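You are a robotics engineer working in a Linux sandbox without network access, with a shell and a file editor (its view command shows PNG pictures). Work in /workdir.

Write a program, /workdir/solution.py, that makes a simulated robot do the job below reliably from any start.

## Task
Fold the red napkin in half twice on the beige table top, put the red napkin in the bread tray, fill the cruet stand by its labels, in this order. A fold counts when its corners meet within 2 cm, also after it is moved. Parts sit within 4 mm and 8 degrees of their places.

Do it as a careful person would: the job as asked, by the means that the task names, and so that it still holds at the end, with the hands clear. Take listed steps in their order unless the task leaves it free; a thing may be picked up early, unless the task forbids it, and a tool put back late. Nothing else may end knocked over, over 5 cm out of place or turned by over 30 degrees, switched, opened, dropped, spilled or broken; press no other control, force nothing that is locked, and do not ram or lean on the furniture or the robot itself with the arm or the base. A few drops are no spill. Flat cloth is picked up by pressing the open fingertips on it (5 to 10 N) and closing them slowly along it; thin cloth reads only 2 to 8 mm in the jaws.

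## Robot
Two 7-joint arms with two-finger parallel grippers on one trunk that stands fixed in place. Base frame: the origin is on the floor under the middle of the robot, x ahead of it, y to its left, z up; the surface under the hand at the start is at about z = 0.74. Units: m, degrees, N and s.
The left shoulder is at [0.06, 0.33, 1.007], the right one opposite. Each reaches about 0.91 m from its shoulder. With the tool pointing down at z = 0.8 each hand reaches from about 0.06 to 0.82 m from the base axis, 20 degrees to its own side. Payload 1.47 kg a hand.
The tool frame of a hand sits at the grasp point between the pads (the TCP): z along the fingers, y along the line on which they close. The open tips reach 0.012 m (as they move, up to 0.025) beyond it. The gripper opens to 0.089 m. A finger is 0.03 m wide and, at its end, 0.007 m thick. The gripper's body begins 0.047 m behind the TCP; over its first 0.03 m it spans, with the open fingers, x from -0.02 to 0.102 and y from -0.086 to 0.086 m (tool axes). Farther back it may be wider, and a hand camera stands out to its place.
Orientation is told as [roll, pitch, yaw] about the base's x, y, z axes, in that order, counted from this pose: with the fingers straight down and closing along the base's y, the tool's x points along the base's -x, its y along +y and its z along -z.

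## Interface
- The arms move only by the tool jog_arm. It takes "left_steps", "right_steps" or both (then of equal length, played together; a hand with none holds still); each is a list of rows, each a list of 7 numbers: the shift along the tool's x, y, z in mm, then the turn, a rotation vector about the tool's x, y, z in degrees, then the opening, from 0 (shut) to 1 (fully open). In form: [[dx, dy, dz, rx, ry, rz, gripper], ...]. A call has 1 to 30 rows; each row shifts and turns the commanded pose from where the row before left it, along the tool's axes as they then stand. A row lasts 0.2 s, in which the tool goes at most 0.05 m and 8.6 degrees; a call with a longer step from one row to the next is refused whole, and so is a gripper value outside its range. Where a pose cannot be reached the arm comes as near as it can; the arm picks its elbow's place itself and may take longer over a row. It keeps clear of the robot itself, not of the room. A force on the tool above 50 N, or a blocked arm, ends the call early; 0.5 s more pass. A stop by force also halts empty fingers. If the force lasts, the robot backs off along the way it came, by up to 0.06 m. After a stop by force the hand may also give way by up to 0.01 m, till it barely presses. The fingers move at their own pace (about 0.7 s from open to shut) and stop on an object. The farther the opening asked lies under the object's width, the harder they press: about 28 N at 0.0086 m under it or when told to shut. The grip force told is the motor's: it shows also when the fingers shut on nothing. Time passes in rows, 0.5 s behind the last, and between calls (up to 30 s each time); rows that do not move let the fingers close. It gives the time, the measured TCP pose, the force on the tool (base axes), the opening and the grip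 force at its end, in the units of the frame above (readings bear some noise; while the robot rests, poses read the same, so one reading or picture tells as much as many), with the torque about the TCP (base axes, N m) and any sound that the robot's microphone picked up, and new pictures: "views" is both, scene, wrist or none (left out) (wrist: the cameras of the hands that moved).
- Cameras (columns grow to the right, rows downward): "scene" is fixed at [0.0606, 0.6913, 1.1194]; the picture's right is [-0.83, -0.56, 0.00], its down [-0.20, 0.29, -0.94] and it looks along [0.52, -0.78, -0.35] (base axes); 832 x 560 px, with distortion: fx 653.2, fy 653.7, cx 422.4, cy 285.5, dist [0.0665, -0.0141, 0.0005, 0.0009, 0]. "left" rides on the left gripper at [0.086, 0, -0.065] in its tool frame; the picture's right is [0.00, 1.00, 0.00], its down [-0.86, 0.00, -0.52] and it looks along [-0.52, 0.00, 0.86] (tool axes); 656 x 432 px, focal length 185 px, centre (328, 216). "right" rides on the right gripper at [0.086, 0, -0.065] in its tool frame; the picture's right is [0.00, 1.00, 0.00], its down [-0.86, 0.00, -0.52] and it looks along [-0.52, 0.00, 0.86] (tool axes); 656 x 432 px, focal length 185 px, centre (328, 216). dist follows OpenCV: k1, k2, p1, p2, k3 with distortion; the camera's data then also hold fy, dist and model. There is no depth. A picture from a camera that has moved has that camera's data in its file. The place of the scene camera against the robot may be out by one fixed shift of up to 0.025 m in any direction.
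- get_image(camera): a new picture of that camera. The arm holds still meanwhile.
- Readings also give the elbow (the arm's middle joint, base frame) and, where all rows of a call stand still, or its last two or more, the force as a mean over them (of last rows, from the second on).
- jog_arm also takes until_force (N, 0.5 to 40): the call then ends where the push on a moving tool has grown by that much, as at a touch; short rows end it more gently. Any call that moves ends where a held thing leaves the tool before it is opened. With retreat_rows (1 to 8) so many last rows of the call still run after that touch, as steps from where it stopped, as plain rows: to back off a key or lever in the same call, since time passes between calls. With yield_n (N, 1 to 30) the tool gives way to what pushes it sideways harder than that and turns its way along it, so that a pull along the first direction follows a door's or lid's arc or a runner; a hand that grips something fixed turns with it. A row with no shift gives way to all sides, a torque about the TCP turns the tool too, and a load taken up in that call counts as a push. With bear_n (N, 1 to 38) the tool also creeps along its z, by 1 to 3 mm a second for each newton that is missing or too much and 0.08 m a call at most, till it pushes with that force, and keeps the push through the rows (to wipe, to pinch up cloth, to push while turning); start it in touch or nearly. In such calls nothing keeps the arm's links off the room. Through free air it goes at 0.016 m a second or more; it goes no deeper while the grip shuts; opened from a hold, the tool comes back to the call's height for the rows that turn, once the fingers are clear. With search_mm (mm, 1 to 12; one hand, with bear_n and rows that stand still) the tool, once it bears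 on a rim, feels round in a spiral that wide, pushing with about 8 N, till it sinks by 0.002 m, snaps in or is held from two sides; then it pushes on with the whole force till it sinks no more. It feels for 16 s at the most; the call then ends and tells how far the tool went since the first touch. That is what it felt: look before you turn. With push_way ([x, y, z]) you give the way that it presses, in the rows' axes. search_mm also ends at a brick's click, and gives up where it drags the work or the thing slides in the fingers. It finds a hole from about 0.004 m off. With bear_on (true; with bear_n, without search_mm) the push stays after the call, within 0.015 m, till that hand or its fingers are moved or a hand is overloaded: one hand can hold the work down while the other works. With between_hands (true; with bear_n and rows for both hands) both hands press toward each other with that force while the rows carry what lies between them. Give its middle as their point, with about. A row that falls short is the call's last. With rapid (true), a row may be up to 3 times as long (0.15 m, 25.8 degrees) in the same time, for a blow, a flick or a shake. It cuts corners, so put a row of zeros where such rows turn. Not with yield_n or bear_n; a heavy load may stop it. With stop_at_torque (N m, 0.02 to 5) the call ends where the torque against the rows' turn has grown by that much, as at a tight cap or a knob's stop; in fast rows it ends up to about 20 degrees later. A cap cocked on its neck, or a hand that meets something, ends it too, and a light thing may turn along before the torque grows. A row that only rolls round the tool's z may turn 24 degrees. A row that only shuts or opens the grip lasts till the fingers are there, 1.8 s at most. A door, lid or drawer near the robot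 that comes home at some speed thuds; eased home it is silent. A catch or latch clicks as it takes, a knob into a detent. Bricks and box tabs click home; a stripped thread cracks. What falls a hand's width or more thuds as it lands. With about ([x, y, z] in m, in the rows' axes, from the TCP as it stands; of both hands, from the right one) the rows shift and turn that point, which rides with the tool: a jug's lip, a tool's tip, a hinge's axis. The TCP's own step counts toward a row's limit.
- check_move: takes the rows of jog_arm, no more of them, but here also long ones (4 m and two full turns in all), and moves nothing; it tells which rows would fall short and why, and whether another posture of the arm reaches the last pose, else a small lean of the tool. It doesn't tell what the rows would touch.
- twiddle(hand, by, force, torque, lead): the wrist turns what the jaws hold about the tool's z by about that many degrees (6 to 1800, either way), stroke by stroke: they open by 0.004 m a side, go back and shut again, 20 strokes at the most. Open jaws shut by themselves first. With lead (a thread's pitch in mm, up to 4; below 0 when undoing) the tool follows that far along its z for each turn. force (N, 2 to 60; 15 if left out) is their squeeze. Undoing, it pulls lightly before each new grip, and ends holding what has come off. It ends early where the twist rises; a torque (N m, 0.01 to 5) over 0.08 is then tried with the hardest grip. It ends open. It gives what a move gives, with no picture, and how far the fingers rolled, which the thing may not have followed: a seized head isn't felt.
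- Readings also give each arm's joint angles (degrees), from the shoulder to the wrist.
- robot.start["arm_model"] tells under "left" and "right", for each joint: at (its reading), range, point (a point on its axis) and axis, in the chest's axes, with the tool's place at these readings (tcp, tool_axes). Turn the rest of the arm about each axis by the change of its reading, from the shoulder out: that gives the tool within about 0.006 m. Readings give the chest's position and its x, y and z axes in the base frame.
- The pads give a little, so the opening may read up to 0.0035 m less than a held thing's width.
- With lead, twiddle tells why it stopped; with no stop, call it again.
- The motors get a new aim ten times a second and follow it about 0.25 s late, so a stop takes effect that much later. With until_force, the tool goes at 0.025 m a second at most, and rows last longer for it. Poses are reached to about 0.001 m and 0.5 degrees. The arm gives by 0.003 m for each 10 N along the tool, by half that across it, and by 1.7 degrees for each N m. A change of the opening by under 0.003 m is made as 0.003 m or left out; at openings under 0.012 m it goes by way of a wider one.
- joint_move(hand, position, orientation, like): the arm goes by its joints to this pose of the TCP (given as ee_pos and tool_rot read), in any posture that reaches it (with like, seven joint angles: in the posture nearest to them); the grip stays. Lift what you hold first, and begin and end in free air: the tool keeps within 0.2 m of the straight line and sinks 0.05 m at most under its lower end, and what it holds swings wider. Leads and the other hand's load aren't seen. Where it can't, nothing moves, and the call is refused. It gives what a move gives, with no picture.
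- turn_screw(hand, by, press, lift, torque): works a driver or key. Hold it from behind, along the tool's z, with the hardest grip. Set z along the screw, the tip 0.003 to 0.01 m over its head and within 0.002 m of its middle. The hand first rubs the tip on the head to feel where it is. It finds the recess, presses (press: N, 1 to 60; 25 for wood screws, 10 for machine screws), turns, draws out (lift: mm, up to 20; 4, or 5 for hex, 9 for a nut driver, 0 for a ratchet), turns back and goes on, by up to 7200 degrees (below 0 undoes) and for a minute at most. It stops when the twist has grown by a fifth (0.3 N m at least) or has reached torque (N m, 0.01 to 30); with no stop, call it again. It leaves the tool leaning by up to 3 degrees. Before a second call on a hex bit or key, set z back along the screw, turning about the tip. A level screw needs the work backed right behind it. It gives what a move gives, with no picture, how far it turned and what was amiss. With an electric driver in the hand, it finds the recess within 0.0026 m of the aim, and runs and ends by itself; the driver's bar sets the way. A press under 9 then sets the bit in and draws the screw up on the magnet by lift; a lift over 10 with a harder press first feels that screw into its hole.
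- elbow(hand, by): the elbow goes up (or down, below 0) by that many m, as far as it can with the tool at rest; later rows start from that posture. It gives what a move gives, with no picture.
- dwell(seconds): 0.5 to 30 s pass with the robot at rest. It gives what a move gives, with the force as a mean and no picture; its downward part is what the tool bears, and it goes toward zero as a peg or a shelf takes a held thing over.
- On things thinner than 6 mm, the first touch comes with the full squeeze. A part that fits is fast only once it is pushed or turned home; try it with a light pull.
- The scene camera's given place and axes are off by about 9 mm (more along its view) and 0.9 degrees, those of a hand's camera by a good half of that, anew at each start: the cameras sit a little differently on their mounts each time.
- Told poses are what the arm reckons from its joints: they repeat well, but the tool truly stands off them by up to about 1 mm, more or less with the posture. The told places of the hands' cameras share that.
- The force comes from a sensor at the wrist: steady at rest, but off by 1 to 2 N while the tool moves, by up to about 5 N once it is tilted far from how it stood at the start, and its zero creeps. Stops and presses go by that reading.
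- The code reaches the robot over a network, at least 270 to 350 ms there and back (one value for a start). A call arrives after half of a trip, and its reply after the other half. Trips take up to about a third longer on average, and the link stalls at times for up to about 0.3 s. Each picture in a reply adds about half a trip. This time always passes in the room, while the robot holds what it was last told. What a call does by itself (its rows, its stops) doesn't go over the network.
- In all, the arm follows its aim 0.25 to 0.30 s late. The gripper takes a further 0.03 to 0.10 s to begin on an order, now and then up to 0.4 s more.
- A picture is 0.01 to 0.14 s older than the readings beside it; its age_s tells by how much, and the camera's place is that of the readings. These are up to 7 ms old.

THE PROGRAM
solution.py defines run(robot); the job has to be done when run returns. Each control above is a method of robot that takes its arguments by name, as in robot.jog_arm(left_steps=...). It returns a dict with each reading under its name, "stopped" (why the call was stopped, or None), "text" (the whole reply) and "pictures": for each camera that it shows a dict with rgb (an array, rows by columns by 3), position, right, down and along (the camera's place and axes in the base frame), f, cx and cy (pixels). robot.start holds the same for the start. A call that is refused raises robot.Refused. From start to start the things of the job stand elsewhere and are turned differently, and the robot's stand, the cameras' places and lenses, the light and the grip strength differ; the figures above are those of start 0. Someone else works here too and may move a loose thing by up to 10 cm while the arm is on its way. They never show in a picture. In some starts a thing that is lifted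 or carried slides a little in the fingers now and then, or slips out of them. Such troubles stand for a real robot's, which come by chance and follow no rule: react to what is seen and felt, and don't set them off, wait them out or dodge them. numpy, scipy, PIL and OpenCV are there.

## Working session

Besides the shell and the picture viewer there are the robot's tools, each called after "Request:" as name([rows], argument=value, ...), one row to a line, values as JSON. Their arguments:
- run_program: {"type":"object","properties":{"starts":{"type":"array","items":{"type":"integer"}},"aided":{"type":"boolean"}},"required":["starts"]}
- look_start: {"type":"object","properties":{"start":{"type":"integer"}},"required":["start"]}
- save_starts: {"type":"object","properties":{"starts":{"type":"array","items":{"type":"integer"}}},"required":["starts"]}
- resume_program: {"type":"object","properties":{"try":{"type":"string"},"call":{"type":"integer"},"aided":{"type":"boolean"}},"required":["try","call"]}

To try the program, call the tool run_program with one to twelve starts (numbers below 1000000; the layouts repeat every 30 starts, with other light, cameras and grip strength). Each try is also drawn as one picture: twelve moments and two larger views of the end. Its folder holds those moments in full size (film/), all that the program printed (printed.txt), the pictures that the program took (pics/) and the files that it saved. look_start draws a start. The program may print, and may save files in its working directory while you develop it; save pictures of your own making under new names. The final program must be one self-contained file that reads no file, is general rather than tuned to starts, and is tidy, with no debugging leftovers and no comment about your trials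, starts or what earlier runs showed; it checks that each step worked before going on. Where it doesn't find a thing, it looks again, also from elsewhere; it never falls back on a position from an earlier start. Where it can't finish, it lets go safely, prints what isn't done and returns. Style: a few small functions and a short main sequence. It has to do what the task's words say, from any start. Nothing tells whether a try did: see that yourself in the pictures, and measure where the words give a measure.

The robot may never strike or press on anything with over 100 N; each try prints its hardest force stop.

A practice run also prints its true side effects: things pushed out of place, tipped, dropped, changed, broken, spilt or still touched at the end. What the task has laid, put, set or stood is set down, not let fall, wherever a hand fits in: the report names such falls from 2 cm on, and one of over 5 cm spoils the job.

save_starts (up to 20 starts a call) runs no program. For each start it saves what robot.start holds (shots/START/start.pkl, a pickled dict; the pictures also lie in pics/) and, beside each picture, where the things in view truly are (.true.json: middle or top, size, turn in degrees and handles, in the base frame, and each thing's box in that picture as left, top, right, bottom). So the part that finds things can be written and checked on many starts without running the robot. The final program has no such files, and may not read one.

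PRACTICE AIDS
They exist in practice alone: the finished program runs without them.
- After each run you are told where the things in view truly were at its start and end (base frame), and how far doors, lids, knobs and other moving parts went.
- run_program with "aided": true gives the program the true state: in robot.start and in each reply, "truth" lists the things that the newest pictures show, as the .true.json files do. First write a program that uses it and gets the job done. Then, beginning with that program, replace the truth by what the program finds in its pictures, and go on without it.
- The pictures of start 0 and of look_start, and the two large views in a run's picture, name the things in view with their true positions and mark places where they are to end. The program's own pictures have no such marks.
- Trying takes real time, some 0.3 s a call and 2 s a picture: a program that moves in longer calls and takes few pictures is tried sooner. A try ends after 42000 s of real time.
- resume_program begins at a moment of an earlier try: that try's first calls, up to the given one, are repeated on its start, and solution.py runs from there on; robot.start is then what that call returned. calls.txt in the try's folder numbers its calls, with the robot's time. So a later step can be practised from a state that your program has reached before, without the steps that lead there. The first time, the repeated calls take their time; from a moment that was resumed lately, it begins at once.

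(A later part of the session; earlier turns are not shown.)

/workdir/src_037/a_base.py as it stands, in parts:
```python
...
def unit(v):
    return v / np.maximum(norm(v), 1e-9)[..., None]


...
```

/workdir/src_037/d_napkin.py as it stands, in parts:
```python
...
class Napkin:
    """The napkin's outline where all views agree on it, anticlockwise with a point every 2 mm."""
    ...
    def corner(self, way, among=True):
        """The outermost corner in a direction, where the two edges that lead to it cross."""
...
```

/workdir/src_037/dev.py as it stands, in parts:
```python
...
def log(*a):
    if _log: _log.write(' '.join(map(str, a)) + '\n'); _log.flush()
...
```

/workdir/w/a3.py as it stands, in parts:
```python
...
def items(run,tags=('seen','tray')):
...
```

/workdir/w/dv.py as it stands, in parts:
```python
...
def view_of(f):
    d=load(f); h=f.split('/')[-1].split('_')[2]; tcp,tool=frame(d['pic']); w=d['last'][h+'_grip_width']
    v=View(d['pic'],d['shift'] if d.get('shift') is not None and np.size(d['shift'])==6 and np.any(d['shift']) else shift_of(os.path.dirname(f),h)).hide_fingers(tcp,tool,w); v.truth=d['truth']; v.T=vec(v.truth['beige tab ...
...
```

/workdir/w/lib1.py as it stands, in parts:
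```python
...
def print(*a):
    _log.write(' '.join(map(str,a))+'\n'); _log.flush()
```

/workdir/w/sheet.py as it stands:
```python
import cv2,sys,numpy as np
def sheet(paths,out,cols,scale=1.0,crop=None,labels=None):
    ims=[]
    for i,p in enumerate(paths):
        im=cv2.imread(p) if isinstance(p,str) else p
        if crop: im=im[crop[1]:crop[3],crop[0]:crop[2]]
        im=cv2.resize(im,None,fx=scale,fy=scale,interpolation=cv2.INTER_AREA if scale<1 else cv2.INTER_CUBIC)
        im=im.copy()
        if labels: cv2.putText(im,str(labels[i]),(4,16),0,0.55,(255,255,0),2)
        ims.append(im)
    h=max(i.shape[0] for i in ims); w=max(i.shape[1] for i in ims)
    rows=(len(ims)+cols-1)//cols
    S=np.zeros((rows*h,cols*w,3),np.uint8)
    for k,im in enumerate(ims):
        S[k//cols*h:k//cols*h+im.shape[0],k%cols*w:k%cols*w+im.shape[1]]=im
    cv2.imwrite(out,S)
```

View /workdir/w/b.jpg

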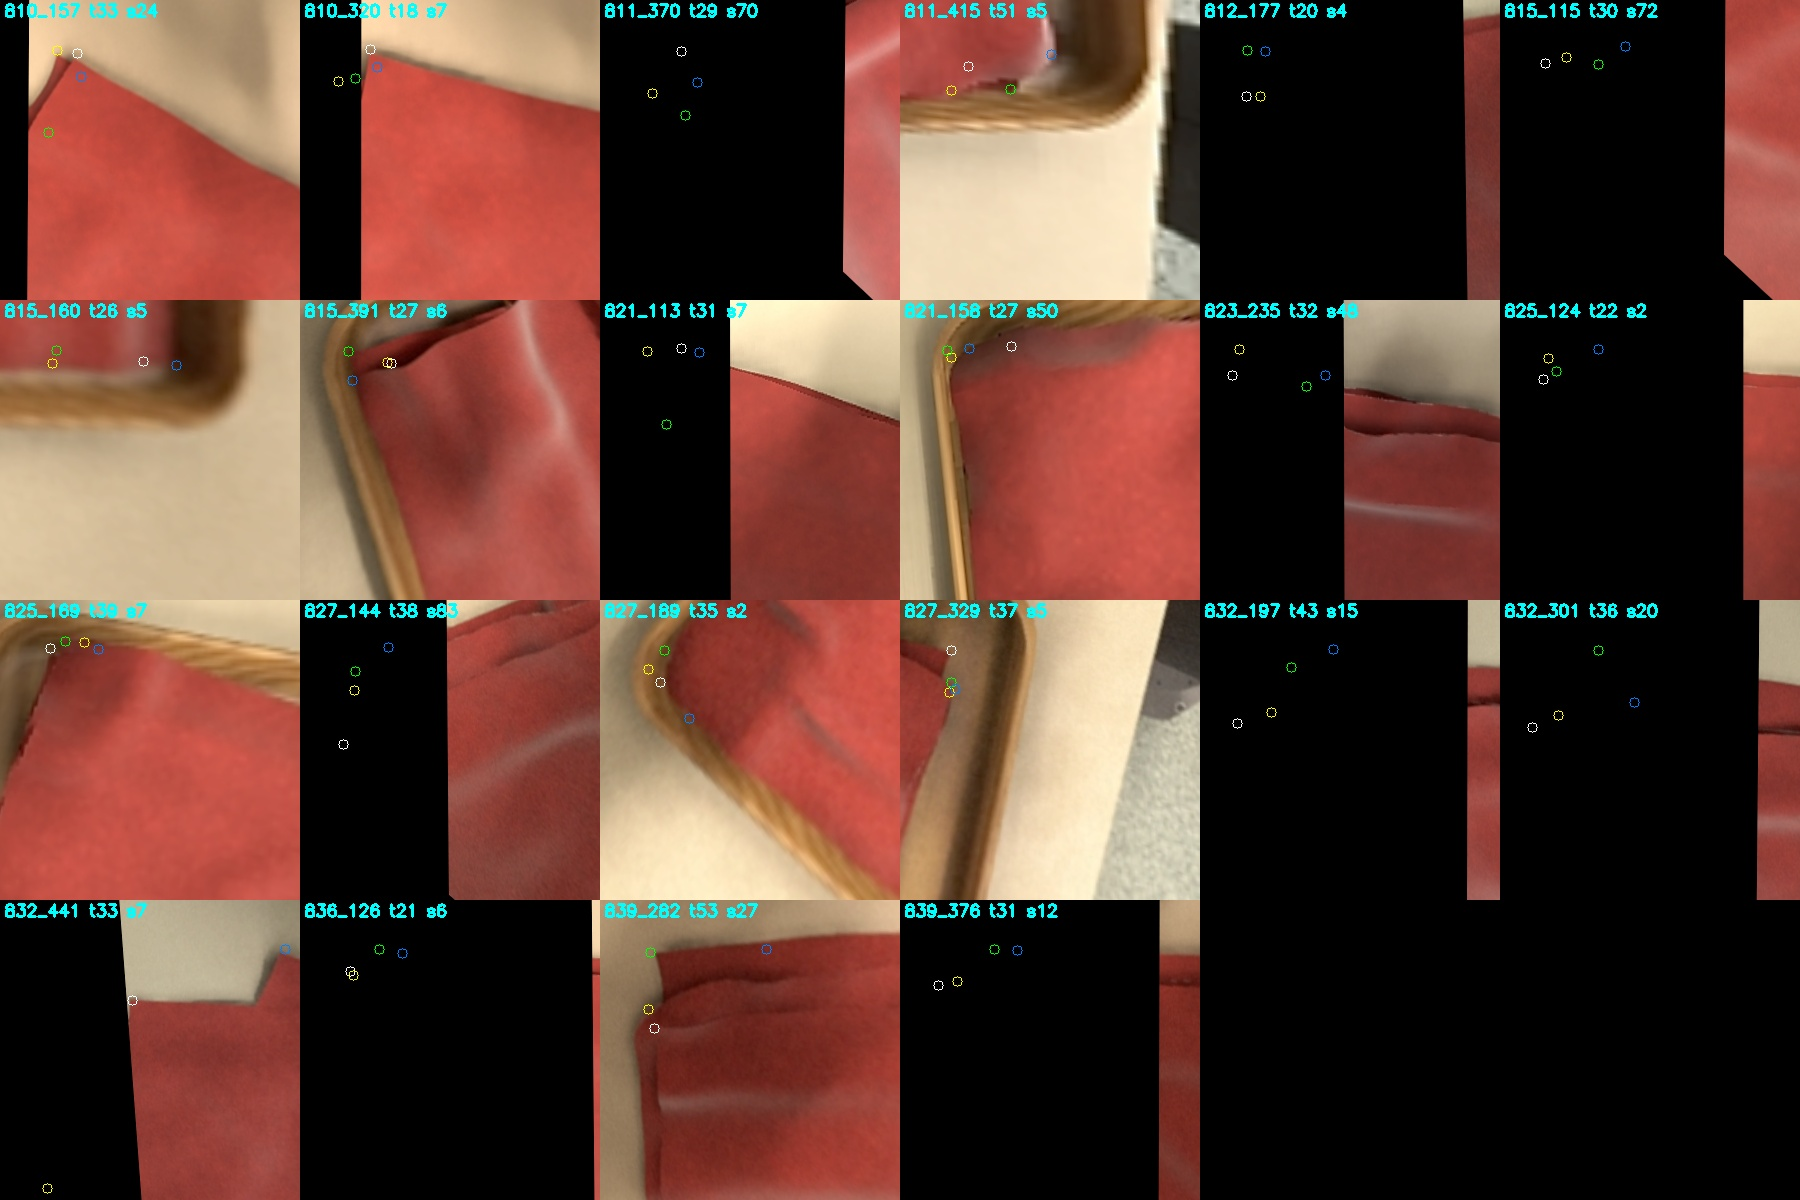

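View /workdir/w/a.jpg

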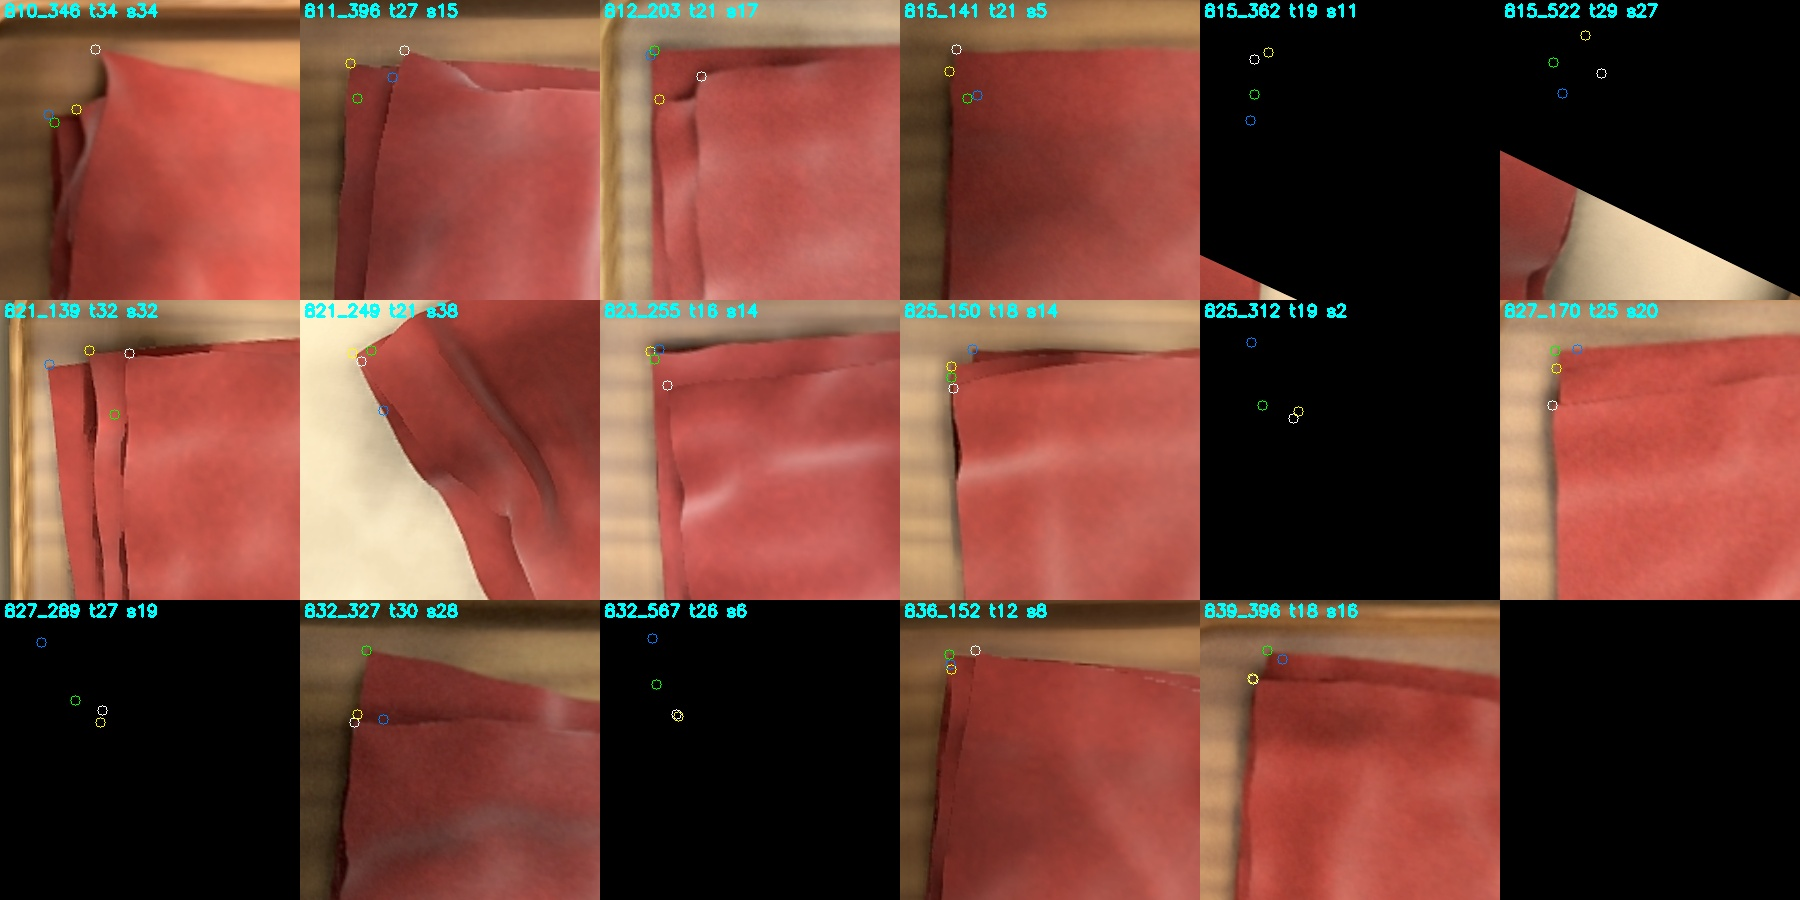

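```bash
cd /workdir && cat > w/a4.py <<'E'
import sys,glob,re,numpy as np
def arrs(l): return [np.array(eval(m)) for m in re.findall(r'\[\[.*?\]\]',l)]
f=lambda a:' '.join('%3d'%round(x) for x in a)
for d in sorted(glob.glob('runs/036_*')+glob.glob('runs/037_*')):
    L=open(d+'/log.txt').read().split('\n')
    for i,l in enumerate(L):
        if not l.startswith('targets'): continue
        nxt=[]
        for m in L[i+1:]:
            if m.startswith('ROUND') or m.startswith('targets'): break
            nxt.append(m)
        t=arrs(l)[0]
        if abs(t[0,1]-t[1,1])>.25: continue
        rd=[m for m in L[:i] if m.startswith('ROUND')][-1]
        oh=[1000*float(x) for m in nxt if m.startswith('  overhang') for x in m.split()[1:3]]
        st=[m for m in nxt if m.startswith('ST f1') or m.startswith('ST hem')]
        hg=[m.split()[2] for m in nxt if m.startswith('HEMGAP')]
        tt=[m for m in L[:i] if m.startswith('  taut')][-1].split()[1:3]
        if not st: s='-'
        else:
            c=arrs(st[0])[0]; c[:,0]*=np.sign(c[0,0]-c[3,0]); s='far '+f((c[0]-c[1])[:2])+' near '+f((c[3]-c[2])[:2]*[-1,1])+' z '+f(c[:,2]-740)
        print(d[5:8],d[-3:],'t',rd.split(' t ')[1].split()[0].split('.')[0].rjust(4),'span',l.split('span')[1].split()[0].ljust(5),'miss',f([1000*float(l.split()[-1])]),'taut',f([1000*float(x) for x in tt]),'oh',f(oh),'|',s,'| HG',*hg)
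E
python3 w/a4.py
```

```text
036 780 t  284 span 0.291 miss  11 taut 298 303 oh  | - | HG
036 780 t  345 span 0.288 miss  13 taut 297 300 oh  | - | HG
036 780 t  655 span 0.305 miss   8 taut 302 310 oh  | - | HG
036 780 t  724 span 0.312 miss   8 taut 300 307 oh  | - | HG
036 780 t  768 span 0.313 miss   9 taut 296 303 oh  | - | HG
036 780 t  814 span 0.314 miss   5 taut 297 302 oh  12  -9   8  -4 | far   6  -6 near  28  11 z   9   1   1  17 | HG 8 8
036 780 t 1342 span 0.304 miss   8 taut 290 303 oh  | - | HG
036 780 t 1618 span 0.28  miss  26 taut 285 299 oh  | - | HG
036 780 t 1749 span 0.301 miss  16 taut 295 308 oh  | - | HG
036 781 t  305 span 0.332 miss   7 taut 294 300 oh   2   8  -1   5 | far  -5  -1 near   9  -9 z   3   2   3   7 | HG 5 2
036 781 t  361 span 0.159 miss   4 taut 101 110 oh   6  18   5  16 | - | HG
036 781 t  816 span 0.334 miss   2 taut 296 311 oh   6   4   2   0 | far  -1  -2 near   9 -14 z   2   1   1   1 | HG 3 19
036 781 t  872 span 0.145 miss   8 taut  86  93 oh   3   4   0  -1 | - | HG
036 781 t 1438 span 0.312 miss  23 taut 290 295 oh  | - | HG
036 782 t  129 span 0.323 miss  10 taut 290 302 oh  | - | HG
036 782 t  173 span 0.323 miss  10 taut 297 305 oh  | - | HG
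036 782 t  255 span 0.332 miss   4 taut 294 305 oh   4  10   2   3 | far   4  -4 near  -1  -5 z   2   1   2   3 | HG 8 9
036 782 t  314 span 0.149 miss  11 taut 126 136 oh   4   8  -2   3 | - | HG
036 782 t  726 span 0.325 miss   9 taut 295 309 oh  | - | HG
036 782 t  770 span 0.327 miss   9 taut 300 306 oh  | - | HG
036 782 t  814 span 0.328 miss   9 taut 301 304 oh   8   4   4   0 | far   1   2 near   4  -1 z  16  13   4   6 | HG 23 4
036 782 t  865 span 0.136 miss  23 taut 121 131 oh  20  20  10  10 | - | HG
036 782 t 1356 span 0.31  miss  10 taut 291 304 oh  | - | HG
036 782 t 1590 span 0.318 miss   2 taut 303 312 oh  -4   9  -2   2 | far  -7 -19 near   2 -13 z   2   5   6   4 | HG 6 12
036 782 t 1643 span 0.143 miss  11 taut 109 117 oh   8  18   2  12 | - | HG
036 783 t  151 span 0.324 miss   6 taut 299 300 oh  20   7  20  -1 | far -15   2 near   4   0 z  24   2   1   1 | HG 14 4
036 783 t  213 span 0.134 miss  12 taut 102 110 oh   4  16   0   4 | - | HG
036 783 t  820 span 0.324 miss  20 taut 286 300 oh  | - | HG
036 783 t 1053 span 0.308 miss  12 taut 287 301 oh  | - | HG
036 783 t 1307 span 0.319 miss  13 taut 293 303 oh  | - | HG
036 783 t 1493 span 0.307 miss  14 taut 286 294 oh  | - | HG
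036 783 t 1577 span 0.33  miss   6 taut 302 317 oh   0  14  -2  10 | far  -3 -14 near   2  -6 z  15   1   1   7 | HG 14 12
036 783 t 1630 span 0.159 miss   4 taut 106 115 oh   6   5   5   0 | - | HG
036 784 t  325 span 0.295 miss  22 taut 302 310 oh  | - | HG
036 784 t  387 span 0.328 miss  25 taut 308 314 oh  | - | HG
036 784 t  451 span 0.285 miss  22 taut 304 310 oh  | - | HG
036 784 t  707 span 0.326 miss   9 taut 302 316 oh   9   4   4   0 | far   0  -3 near   1 -14 z   5   1   4  15 | HG 6 15
036 784 t  760 span 0.159 miss  12 taut 131 141 oh  10   6   0   0 | - | HG
036 784 t 1070 span 0.337 miss   3 taut 304 308 oh  -3   4   0   2 | far  -4  -1 near   4  -7 z  11   1   9   8 | HG 7 13
036 784 t 1123 span 0.142 miss  21 taut 129 139 oh  -4   7  -2   4 | - | HG
036 784 t 1493 span 0.314 miss  12 taut 300 314 oh  | - | HG
036 784 t 1652 span 0.306 miss   8 taut 294 309 oh  | - | HG
036 785 t  196 span 0.327 miss   5 taut 292 300 oh  12   6   6   0 | far   2  -4 near  -6   6 z   2   1   1   4 | HG 6 8
036 785 t  259 span 0.163 miss   5 taut  98 106 oh   3   8   2   4 | - | HG
036 785 t  741 span 0.32  miss   6 taut 293 300 oh   7   4   6   0 | far  -6  -2 near   5  -6 z  11   1   7   4 | HG 4 3
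036 785 t  796 span 0.15  miss  15 taut  98 106 oh   0   7   0   2 | - | HG
036 785 t 1172 span 0.311 miss  10 taut 300 306 oh  | - | HG
036 786 t  201 span 0.327 miss   4 taut 303 308 oh   3   0   0   0 | far  -5  -2 near   2 -39 z   2   1   1   2 | HG 5 27
036 786 t  446 span 0.306 miss  17 taut 299 311 oh  | - | HG
036 786 t  928 span 0.322 miss  11 taut 296 306 oh  | - | HG
036 786 t 1076 span 0.315 miss  10 taut 293 301 oh  | - | HG
036 786 t 1196 span 0.331 miss  12 taut 297 299 oh  | - | HG
036 786 t 1439 span 0.309 miss   8 taut 298 306 oh  | - | HG
036 786 t 1569 span 0.315 miss   4 taut 288 303 oh  11  -4   3  -2 | far   2  -8 near  -4   1 z   6   4   1   9 | HG 9 6
036 786 t 1623 span 0.154 miss  11 taut 118 128 oh   8   2   2   0 | - | HG
036 791 t  157 span 0.319 miss  10 taut 296 302 oh  | - | HG
036 791 t  254 span 0.32  miss   5 taut 292 306 oh   6  13   0   4 | far   7  -2 near  -8  -4 z   2   1   2   2 | HG 8 10
036 791 t  316 span 0.156 miss   9 taut 103 112 oh   2   2  -1   0 | - | HG
036 791 t  655 span 0.307 miss  10 taut 290 303 oh  | - | HG
036 793 t  508 span 0.327 miss   4 taut 296 306 oh   7   4   8   1 | far   3  -5 near -11  -3 z   3   3   3   6 | HG 8 3
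036 793 t  563 span 0.141 miss  12 taut 104 113 oh   5  10   0   5 | - | HG
036 793 t  973 span 0.327 miss   7 taut 283 296 oh  14   6   6   0 | far  -1  -5 near   0   1 z   5   1   1   6 | HG 2 4
036 793 t 1027 span 0.168 miss  20 taut 103 108 oh   6  20  -2   4 | - | HG
036 793 t 1593 span 0.323 miss  12 taut 291 294 oh  | - | HG
036 798 t  151 span 0.322 miss   9 taut 288 302 oh  | - | HG
036 798 t  417 span 0.336 miss   2 taut 297 306 oh  17   7   8  -3 | far -10  -4 near   8  10 z   3   1   3   5 | HG 10 11
036 798 t  473 span 0.156 miss  10 taut 114 119 oh  10  16   2   2 | - | HG
036 798 t  954 span 0.308 miss  30 taut 300 311 oh  | - | HG
036 798 t 1198 span 0.336 miss  23 taut 302 310 oh  | - | HG
036 802 t  279 span 0.292 miss  16 taut 288 302 oh  | - | HG
036 802 t  353 span 0.327 miss  11 taut 291 302 oh  | - | HG
036 802 t  401 span 0.327 miss   6 taut 304 319 oh  | - | HG
036 802 t  461 span 0.321 miss   9 taut 296 303 oh  | - | HG
036 802 t  583 span 0.334 miss   8 taut 306 321 oh   8  17   4   7 | far   9  -7 near  -7  -2 z   2   1   1   4 | HG 13 6
036 802 t  638 span 0.157 miss  16 taut 126 133 oh  16   5   2  -1 | - | HG
036 802 t 1237 span 0.325 miss  18 taut 306 312 oh  | - | HG
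036 802 t 1301 span 0.338 miss   6 taut 306 315 oh   5  10   4   2 | far -13   7 near   7  -9 z   2   1   1   1 | HG 18 16
036 802 t 1358 span 0.187 miss  15 taut 128 138 oh  | - | HG
036 802 t 1514 span 0.318 miss   5 taut 281 283 oh   8   2   2   1 | far  -3   0 near  -1   0 z   3   1  11  11 | HG 4 10
036 802 t 1578 span 0.16  miss  15 taut 122 131 oh   5  20   2  19 | - | HG
036 807 t  153 span 0.325 miss   9 taut 290 304 oh   7  16   0   9 | far   6   0 near  -1  -5 z   4   1   1   3 | HG 5 7
036 807 t  206 span 0.15  miss  12 taut 102 109 oh   5  14  -1  10 | - | HG
036 807 t  599 span 0.32  miss  31 taut 295 309 oh  | - | HG
036 807 t  909 span 0.342 miss  20 taut 301 311 oh  | - | HG
036 807 t 1239 span 0.323 miss  12 taut 300 301 oh  | - | HG
036 807 t 1464 span 0.313 miss  14 taut 294 306 oh  | - | HG
037 810 t  224 span 0.317 miss  10 taut 294 308 oh   3  11   2   4 | far  -3  -4 near  21   6 z   7   3   1   5 | HG
037 810 t  626 span 0.28  miss  12 taut 283 297 oh   4  11   0   9 | far   0  -1 near   4  -7 z  12   6   3  12 | HG
037 811 t  281 span 0.336 miss   5 taut 296 309 oh  10  16   1   6 | far  -8   0 near -13  -3 z   5   1   1  10 | HG
037 811 t  797 span 0.261 miss  18 taut 297 311 oh   4   8   1   6 | far -18   9 near  20 -11 z   3   1   6   4 | HG
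037 811 t 1201 span 0.322 miss   5 taut 295 305 oh   8   8   0   4 | far   2  -2 near  -7   2 z   4   3   1   4 | HG
037 812 t  307 span 0.313 miss  12 taut 294 306 oh   8   8   2   2 | far  10  -7 near   5  -8 z   6   1   1   2 | HG
037 815 t  130 span 0.322 miss   6 taut 292 305 oh   5  10   0   4 | far   6  -5 near   0  -5 z   5   1   1   2 | HG
037 815 t  808 span 0.318 miss   4 taut 295 301 oh   7   6   2   1 | far  -4  -2 near   1  -4 z   4   2   1  11 | HG
037 815 t 1172 span 0.297 miss   7 taut 288 291 oh   4  10   0   7 | far   7   3 near   6 -14 z  16  11   5  12 | HG
037 821 t  122 span 0.312 miss  12 taut 296 307 oh  20  12   7  -1 | far  -8   0 near  18   5 z   5   1   0   1 | HG
037 821 t  464 span 0.318 miss   9 taut 281 296 oh  10  14   2   4 | far   4   0 near  -2   1 z   1   1   3   6 | HG
037 821 t  835 span 0.329 miss   2 taut 283 297 oh  12   5   5   0 | far  -6  -1 near  -4   1 z   7   1   4   6 | HG
037 823 t  171 span 0.322 miss   5 taut 293 307 oh   3   6   0   4 | far   3   1 near  -2  -3 z   1   1   3   4 | HG
037 823 t  286 span 0.324 miss   8 taut 284 299 oh  10  10   4   0 | far  -6 -36 near   1  -1 z   3   1   3   4 | HG
037 823 t  456 span 0.325 miss   4 taut 299 300 oh  20  13  14   1 | far  -7  -7 near   8   0 z   3   2   5   7 | HG
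037 823 t  838 span 0.323 miss   5 taut 290 305 oh  11   2  10   0 | far -37 -30 near   6 -34 z  10   5   1   1 | HG
037 823 t 1280 span 0.315 miss  23 taut 300 312 oh  20   8  12  -2 | far  -9  -3 near  34  10 z   5   9   1   1 | HG
037 825 t  178 span 0.32  miss   9 taut 293 306 oh  12   8   0   2 | far   6  -8 near   3  -2 z   6   1   1   4 | HG
037 825 t  601 span 0.333 miss   5 taut 298 308 oh   8  16   0   6 | far   5  -6 near  -2  -5 z   3   1   1   2 | HG
037 827 t  178 span 0.327 miss   7 taut 295 308 oh  20   5   4  -2 | far   3  -6 near   1   1 z  19   6   2   3 | HG
037 827 t  543 span 0.309 miss  10 taut 286 296 oh  14   2   4   0 | far   4  -6 near   0  -1 z   6   9   4   5 | HG
037 827 t 1045 span 0.328 miss   7 taut 292 306 oh  10  10   2   4 | far   3  -4 near  -3  -5 z   3   1   1   2 | HG
037 832 t  351 span 0.329 miss  24 taut 296 309 oh  20  18   2   4 | far  18  -7 near  -7   6 z   8  18   1   2 | HG
037 832 t  617 span 0.319 miss   6 taut 297 303 oh  10  10   8   5 | far   8 -24 near  -1  -4 z   8  15   2   3 | HG
037 832 t  997 span 0.329 miss   4 taut 300 315 oh   8   8   0   4 | far   7  -6 near  -3  -3 z   5   4   1   3 | HG
037 832 t 1251 span 0.33  miss   5 taut 297 308 oh   8  10   1   5 | far   4  -3 near  -7  -4 z   4   3   1   2 | HG
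037 833 t  283 span 0.325 miss   6 taut 299 305 oh   8  14   2  12 | far   6   0 near  -2 -29 z   5   1  13   3 | HG
037 833 t  999 span 0.278 miss  21 taut 290 304 oh  20   0  20  -2 | far  15 -103 near   8  31 z   4  13   4   3 | HG
037 833 t 1189 span 0.294 miss  21 taut 302 312 oh   3  20  -2  13 | far  27  18 near  -1 -12 z   1   1   1   4 | HG
037 833 t 1316 span 0.324 miss  20 taut 296 311 oh  20  12  11   3 | far -18  -4 near  36  15 z   4   1   1   1 | HG
037 836 t  151 span 0.325 miss   7 taut 298 312 oh   4  18  -2   8 | far   4   2 near  -3  -6 z   1   1   5   4 | HG
037 836 t  950 span 0.332 miss   6 taut 300 309 oh  20  20  20  20 | far   0 -21 near   8 -23 z  -1 -22  10  12 | HG
037 836 t 1165 span 0.333 miss   6 taut 302 316 oh  20  20  20  20 | far   3 -18 near  10 -23 z  -2 -32  10  10 | HG
037 839 t  557 span 0.317 miss  20 taut 299 305 oh  14  10   1   0 | far  10  -6 near   3   2 z   8   1   1   6 | HG
037 839 t  850 span 0.323 miss  13 taut 287 302 oh  12  10   2   0 | far   5  -2 near  -2   1 z   6   1   1   3 | HG
```

```bash
cd /workdir && cat > w/a5.py <<'E'
exec(open('w/dv.py').read())
def arrs(l): return [np.array(eval(m)) for m in re.findall(r'\[\[.*?\]\]',l)]
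f=lambda a:' '.join('%4d'%round(x) for x in a)
num=lambda p:int(p.split('shot_')[1].split('_')[0])
R=[]
for d in sorted(glob.glob('runs/037_*')):
    L=open(d+'/log.txt').read().split('\n'); hov=sorted(glob.glob(d+'/shot_*hover.pkl'),key=num); k=-1
    looks=sorted(glob.glob(d+'/shot_*look*.pkl'),key=num)
    for i,l in enumerate(L):
        if not l.startswith('MID'): continue
        k+=1; hem=l.split()[1]
        c,Q=arrs(next(m for m in L[i:] if m.startswith('ST pre')))
        ends=arrs(l)[0]; hw=unit(ends[1]-ends[0]); al=np.array([hw[1],-hw[0]]); al*=np.sign(al[0]); W=np.array([al,hw])
        nxt=[]
        for m in L[i+1:]:
            if m.startswith('MID') or m.startswith('ROUND'): break
            nxt.append(m)
        lop=[m for m in nxt if m.startswith('LOPS')]
        if not lop: continue
        h=arrs(next(m for m in nxt if m.startswith('ST hang')))[0]; hs=h[2:,1].mean()-h[:2,1].mean()
        V=[view_of(p) for p in [p for p in looks if num(p)<num(hov[k])][-2:]]
        n=Napkin(V,ends.mean(0)); P=1000*(n.outline-ends.mean(0))@W.T
        def slope(m): return -330*np.polyfit(P[m,0],P[m,1],1)[0]
        sh=slope((abs(P[:,0])<145)&(P[:,1]>0)); sc=slope((abs(P[:,0])<145)&(P[:,1]<0))
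        se=[330*np.polyfit(P[m,1],P[m,0],1)[0] for s in(1,-1) for m in [(abs(P[:,1])<62)&(s*P[:,0]>0)]]
        M=cv2.moments(np.float32(P)); sm=-330*.5*np.arctan2(2*M['mu11'],M['mu20']-M['mu02'])
        cs=1000*np.array([n.corner(hw+s*al) for s in(1,-1)])@W.T; cc=1000*np.array([n.corner(-hw+s*al) for s in(1,-1)])@W.T; e=1000*ends@W.T
        q=Q[np.argsort(Q[:,1])[:2]]; q=q[np.argsort(-q[:,0])]
        row=(hs,sh,sc,*se,sm,cs[1,1]-cs[0,1],cc[1,1]-cc[0,1],2.6*(cc[:,0].mean()-cs[:,0].mean()),c[2:,1].mean()-c[:2,1].mean(),q[1,1]-q[0,1],float(lop[0].split()[2]))
        print(d[-3:],hem[0],f(row),'| mid: cen',f([M['m10']/M['m00'],cs[:,0].mean()-e[1,0],c[:,0].mean()-e[1,0]]))
        R.append(row)
R=np.array(R); R=R[abs(R[:,0])<60]; print('hs hem crease e1 e2 mom hemC creaseC midC trueH trueQ lops'); print(np.corrcoef(R.T)[0]); print(np.array([(R[:,0]-R[:,j]).std() for j in range(1,R.shape[1])]),R[:,0].std(),R.mean(0))
for nm,x in dict(hc=R[:,1:3].mean(1),e=R[:,3:5].mean(1),all=R[:,1:5].mean(1),C=R[:,6:8].mean(1),true=R[:,9:11].mean(1)).items(): print(nm,np.corrcoef(R[:,0],x)[0,1].round(2),(R[:,0]-x).std().round(1),np.polyfit(x,R[:,0],1))
E
python3 w/a5.py
```

```text
810 l  -16    5   -3   -8   -4    5   14   -3    9    0   -4  -15 | mid: cen   -2   -3    1
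810 l   -2    0   -6    9    0   -4   -3   -6    4    2   -7  -12 | mid: cen    0   -2    2
811 l   10    0   -2   -2    9   -3   -3   -4   -6   -2   -2    2 | mid: cen   -1    1    1
811 l   -8    0   -3   -2  -22   -1   -1  -14    5   -3  -11   -1 | mid: cen    1    1   -1
811 r    9   -3    1   -1    6   -1    3    2    2    2    5    4 | mid: cen    0   -1    1
812 r   16   -1    0   -4   21   -2    3    2    0    6    3   16 | mid: cen   -1   -2   -4
815 l    2    4    6    5   19    4   11    7  -18   12    7    4 | mid: cen   -3    4    0
815 r   -4    1   -2   -6    3    0   -1   -1    7    1   -2    1 | mid: cen    0    0    1
815 r  -18   -1   -4    1   -5   -4    3    0  -10   -2    0  -10 | mid: cen    0    4   -1
821 r  -14   -5   -4  -10   -7   -5   -8  -15   10   -7  -15   -7 | mid: cen    1   -1    0
821 r    0    4    6   13   15    3    3    9  -14    3    8    1 | mid: cen   -2    0   -1
821 l  -80    9   -2  -18    5    8   21    4    2    9    4   -9 | mid: cen   -2    1    0
823 r   -6   -1    1    6    6   -2   -4    3   -3    0    2   -6 | mid: cen    0   -1   -3
825 r   -4    2    3   14   13    1    2    4   -9    4    1   -2 | mid: cen   -2   -2    1
825 l   12    5    1   -3    1    7   14    1   19    4    3    5 | mid: cen   -2   -6    2
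827 r   26   -1    3   26    6    0   12    5  -17   19    7   22 | mid: cen   -3    2   -4
827 l    2   -2    0    5    5   -2   -4    2    2    3   -2   -4 | mid: cen   -1   -1   -2
827 l  -16   -5  -22  -34  -19  -10    5  -22   28   -8  -22  -26 | mid: cen   -1   -2   -7
832 l   30    2    8   31    7    6   25   15  -20   21   15   30 | mid: cen   -2    1   -4
832 l   36    3    6   10   21    2    2    7  -20   11    9   24 | mid: cen   -2    0   -3
832 l   -6    1    7   15    6    2    1    7  -11    9    7    8 | mid: cen   -1    2   -3
832 l    6   -2    1    2   -8    1   -2    3   11    2    3   -7 | mid: cen    2   -2    0
836 l    4    1  -10  -13   12   -4    6   -8   -3    6   -3   -2 | mid: cen   -2    1    4
839 r   17    3   -4  -10  -23    0   16   -5   -5    3   -4   11 | mid: cen   -2   -1   -2
839 r    8   -1   13   -5   -8    9    0    7   15   -3    9   16 | mid: cen    3    1   -1
hs hem crease e1 e2 mom hemC creaseC midC trueH trueQ lops
[ 1.     0.252  0.473  0.472  0.389  0.393  0.423  0.55  -0.454  0.711  0.625  0.868]
[13.74  12.49  14.031 14.635 13.108 12.946 11.845 22.654 10.428 11.091  7.045] 14.175181264763033 [ 3.542  0.376 -0.207  1.726  2.239  0.085  3.901 -0.292 -0.952  3.438  0.292  2.167]
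hc 0.47 12.7 [1.614 3.406]
e 0.5 12.9 [0.649 2.256]
all 0.53 12.1 [1.062 2.445]
C 0.6 11.5 [1.329 1.144]
true 0.71 10.4 [1.433 0.87 ]
```

```bash
cd /workdir && cat w/n11.py; cat w/ed.py; cat mk.sh; grep -n "def tray_box" -A6 src/c_find.py; grep -h "IRON\|#.*STOP\|SHORT" runs/037_*/log.txt | cut -c1-60 | sort | uniq -c | sort -rn | head
```

```text
# dry run of the cloth steps with a kinematic stand-in
__name__='x'; exec(open('w/n6.py').read())
def log(*a):
    if a[:1]==('  IRON',): IR.append(''.join(h[0] for h in a[1:]) or '-')
IR=[]
peek=nap=say=log; START=0; TRUTH={}; _t0=time.time(); ROUNDS=1
class Fake(Rig):
    calls=0
    def __init__(s,st):
        s.arms={h:Arm(st,h) for h in HANDS}; s.opening=dict.fromkeys(HANDS,OPEN); s.p={}; s.scene=None; s.bad=[]; s.robot=s; s.w=.05; s.reading=__import__('collections').defaultdict(int)
    def pose(s,h): return s.p[h].copy()
    def rest(s,h): s.p[h]=vec(.141,-.283,1.3,-60,0,0)
    def width(s,h): return s.w
    def travel(s,h,p): s.p[h]=p
    def joints(s,h): return np.zeros(7)
    def look(s,h): return None
    picture=look
    def move(s,ways,step=.04,**o):
        ways={h:w if isinstance(w,list) else [w] for h,w in ways.items()}
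        for pts in itertools.zip_longest(*ways.values(),fillvalue={}):
            a=dict(s.p)
            if 'opening' in pts[0]: s.w=max(pts[0]['opening'],.004)
            for h,p in zip(ways,pts): s.p[h]=waypoint(vec(s.p[h],0),p)[:6]
            for f in (.5,1):
                P={h:a[h]+f*(s.p[h]-a[h]) for h in HANDS}
                for h in ways:
                    arm=s.arms[h]; q,ok=arm.inverse(P[h][None],0); c=arm.clearance(q,.04,furniture(s.scene.table))[0]
                    e=norm(arm.forward(q)[0][0]-P[h][:3]); c2=room_for(*hand_balls(P[h][:3],tool_axes(P[h]),min(s.w,.088)),s.scene.obstacles())
                    if (not ok[0] and (e>.004 or q[0,3]<22)) or c<0 or c2<0: s.bad.append((h[0],(P[h]-vec(s.scene.table,0,0,0,0)).round(2).tolist(),'q',q[0,[3,5,6]].round().tolist(),'e%.0f c%.0f %.0f'%(1e3*e,1e3*c,1e3*c2)))
                    if P[h][2]<.772 and f==1 and o.get('bear_n') and abs(tool_axes(P[h])[2,1])>.08: s.bad.append((h[0],'unlevel',P[h].round(2).tolist()))
                (l,r),(rr,_)=(hand_balls(P[h][:3],tool_axes(P[h]),.04) for h in HANDS); g=(norm(l[:,None]-rr)-r[:,None]-r).min()
                if g<.02: s.bad.append(('gap',round(float(g),3),P['left'].round(2).tolist(),P['right'].round(2).tolist()))
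Real=Napkin
class Shape(Napkin):
    def __init__(s,c,a,b,turn):
        k=c+np.array([(-a,-b),(a,-b),(a,b),(-a,b),(-a,-b)])/2@np.array([heading(turn),heading(turn+90)])
        s.outline=np.concatenate([np.linspace(p,q,int(norm(p-q)/.002),endpoint=False) for p,q in zip(k,k[1:])]); s.area=a*b/SIDE**2
if len(sys.argv)>2: pass
def gather(rig,m): rig.p=lookouts(rig,m)
def state(*a): pass
def Napkin(*a): return AFTER
def free_corners(rig,place,way):
    u=rig.p['left'][:2]-rig.p['right'][:2]; h=.161 if norm(u)>.2 else .08; u=unit(u)
    return np.array([place+.14*way+h*u,place+.14*way-h*u]),0
def overhang(*a): return 0
def lopsided(*a): return vec(.004,.002)
def open_corner(v,n,ways,z): return n.outline.mean(0)+.078*ways.sum(0)-np.array([(0,0),(0,0),SHORT_BY.pop() if SHORT_BY else (0,0)])@ways
VAR=dict(taut=1); WAYS=[np.eye(2)]
def find_tray(v,m,r): return m,1
seen=set()
for s in eval(sys.argv[1]):
    th=L[s]; st=load(f'shots/{s}/start.pkl'); rig=Fake(st); rig.sc=sc=rig.scene=mk(th); rig.out=[]; T=sc.table; sc.spread=spread_place(T); SHORT_BY=[]
    make_room(rig,sc)
    def home(): rig.p=lookouts(rig,spread_place(T))
    def rep(t):
        if rig.bad: print('  ',t,len(rig.bad),*rig.bad[0], '...',*(rig.bad[-1] if len(rig.bad)>1 else ()))
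        rig.bad=[]
    def trim(): rig.bad=[b for b in rig.bad if b[1]!='unlevel' and (b[0]=='gap' or int(b[-1].split()[1][1:])<0 or int(b[-1].split()[0][1:])>4)]
    def lev(): rig.bad=[b for b in rig.bad if b[1]!='unlevel']
    AFTER=sq=Shape(spread_place(T),.322,.322,0)
    home(); e=sound_hem(rig,sc,sq,0) if not os.environ.get('E') else sq.corners()[[int(os.environ['E']),int(os.environ['E'])-3]]; hem,_=first_fold(rig,sc,e); print(s,T,(sc.tray[:2]-T).round(2),'LR'[int(hem[1]<0)]); rep('F1')
    half=Shape(hem_place(T,hem)-.08*hem,.33,.16,FOLD_LINE); look_at_napkin=lambda *a: (home(),half)[1]
    iron_first_fold(rig,sc,hem); rep('iron1')
    held=pinch_middle(rig,sc,hem); rep('mid'); fold,op=second_fold(rig,sc,*held); rep('F2')
    AFTER=n=Shape(fold+.08*op,.16,.16,bearing(op)); ways=np.array([op,left_of(op)*np.sign(left_of(op)@hem)]); rig.move({h:dict(z=.92) for h in HANDS}); rig.rest('right')
    inspect(rig,sc,fold+.08*op,ways,TABLE_Z)
    for depth in (.014,.08): iron_across(rig,sc,n,ways[1],.055*ways[0],depth,TABLE_Z)
    rep('ironB')
    way=heading(sc.tray[2]-90); ways=ways@turned((sc.tray[2]+90-bearing(ways[0]))*UP)[:2,:2].T
    AFTER=Shape(sc.tray[:2]-.25*way,.155,.15,sc.tray[2]); _w=Fake.width; Fake.width=lambda s,h:.008; put_in_tray(rig,sc,n,op); Fake.width=_w; trim(); rep('in')
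    AFTER=n=Shape(sc.tray[:2],.16,.16,sc.tray[2])
    for way,aside,depth in ((0,-.05,.014),(0,.05,.014),(1,.05,.014),(0,.05,.075)): iron_across(rig,sc,n,ways[way],aside*ways[1-way],depth,TABLE_Z+.004)
    trim(); rep('ironT'); print('    ',*IR); IR.clear()
def sub(f,a,b,n=1):
    f='/workdir/src/'+f; s=open(f).read(); assert a in s,(f,a); open(f,'w').write(s.replace(a,b,n))
def cut(f,a,b,new=''):
    f='/workdir/src/'+f; s=open(f).read(); i=s.index(a); j=s.index(b,i) if b else len(s); open(f,'w').write(s[:i]+new+s[j:])
#!/bin/sh
cd /workdir; cat src/[a-h]_*.py src/dev.py $(for x in "$@"; do echo w/$x.py; done) > solution.py; python3 -c "import solution" && wc -l solution.py
91:def tray_box(tray):
92-    return box(vec(tray[:2], TABLE_Z), (0.1, 0.1, 0.018), (0, 0, tray[2]), 0.018)
93-
94-
95-def slots(stand, x=0.0, z=RING_FLOOR):
96-    """The five places along the stand, from left to right."""
97-    return placed(stand[None], np.array([(x, RING_PITCH * (2 - i), z) for i in range(5)]))[0]
    102   IRON left
     91   IRON left right
     11   IRON right
     10   IRON
      1 SHORT [('left', array([ 0.653,  0.426,  0.83 , 89.9  ,  0.2 
      1 SHORT [('left', array([ 0.653,  0.352,  0.807, 90.1  ,  0.3 
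      1 SHORT [('left', array([ 0.653,  0.312,  0.83 , 90.3  ,  0.09
      1 SHORT [('left', array([ 0.65 ,  0.42 ,  0.832, 90.3  ,  0.09
      1 SHORT [('left', array([ 0.65 ,  0.42 ,  0.832, 90.1  ,  0.09
      1 SHORT [('left', array([ 0.649,  0.347,  0.807, 90.1  ,  0.1 
```

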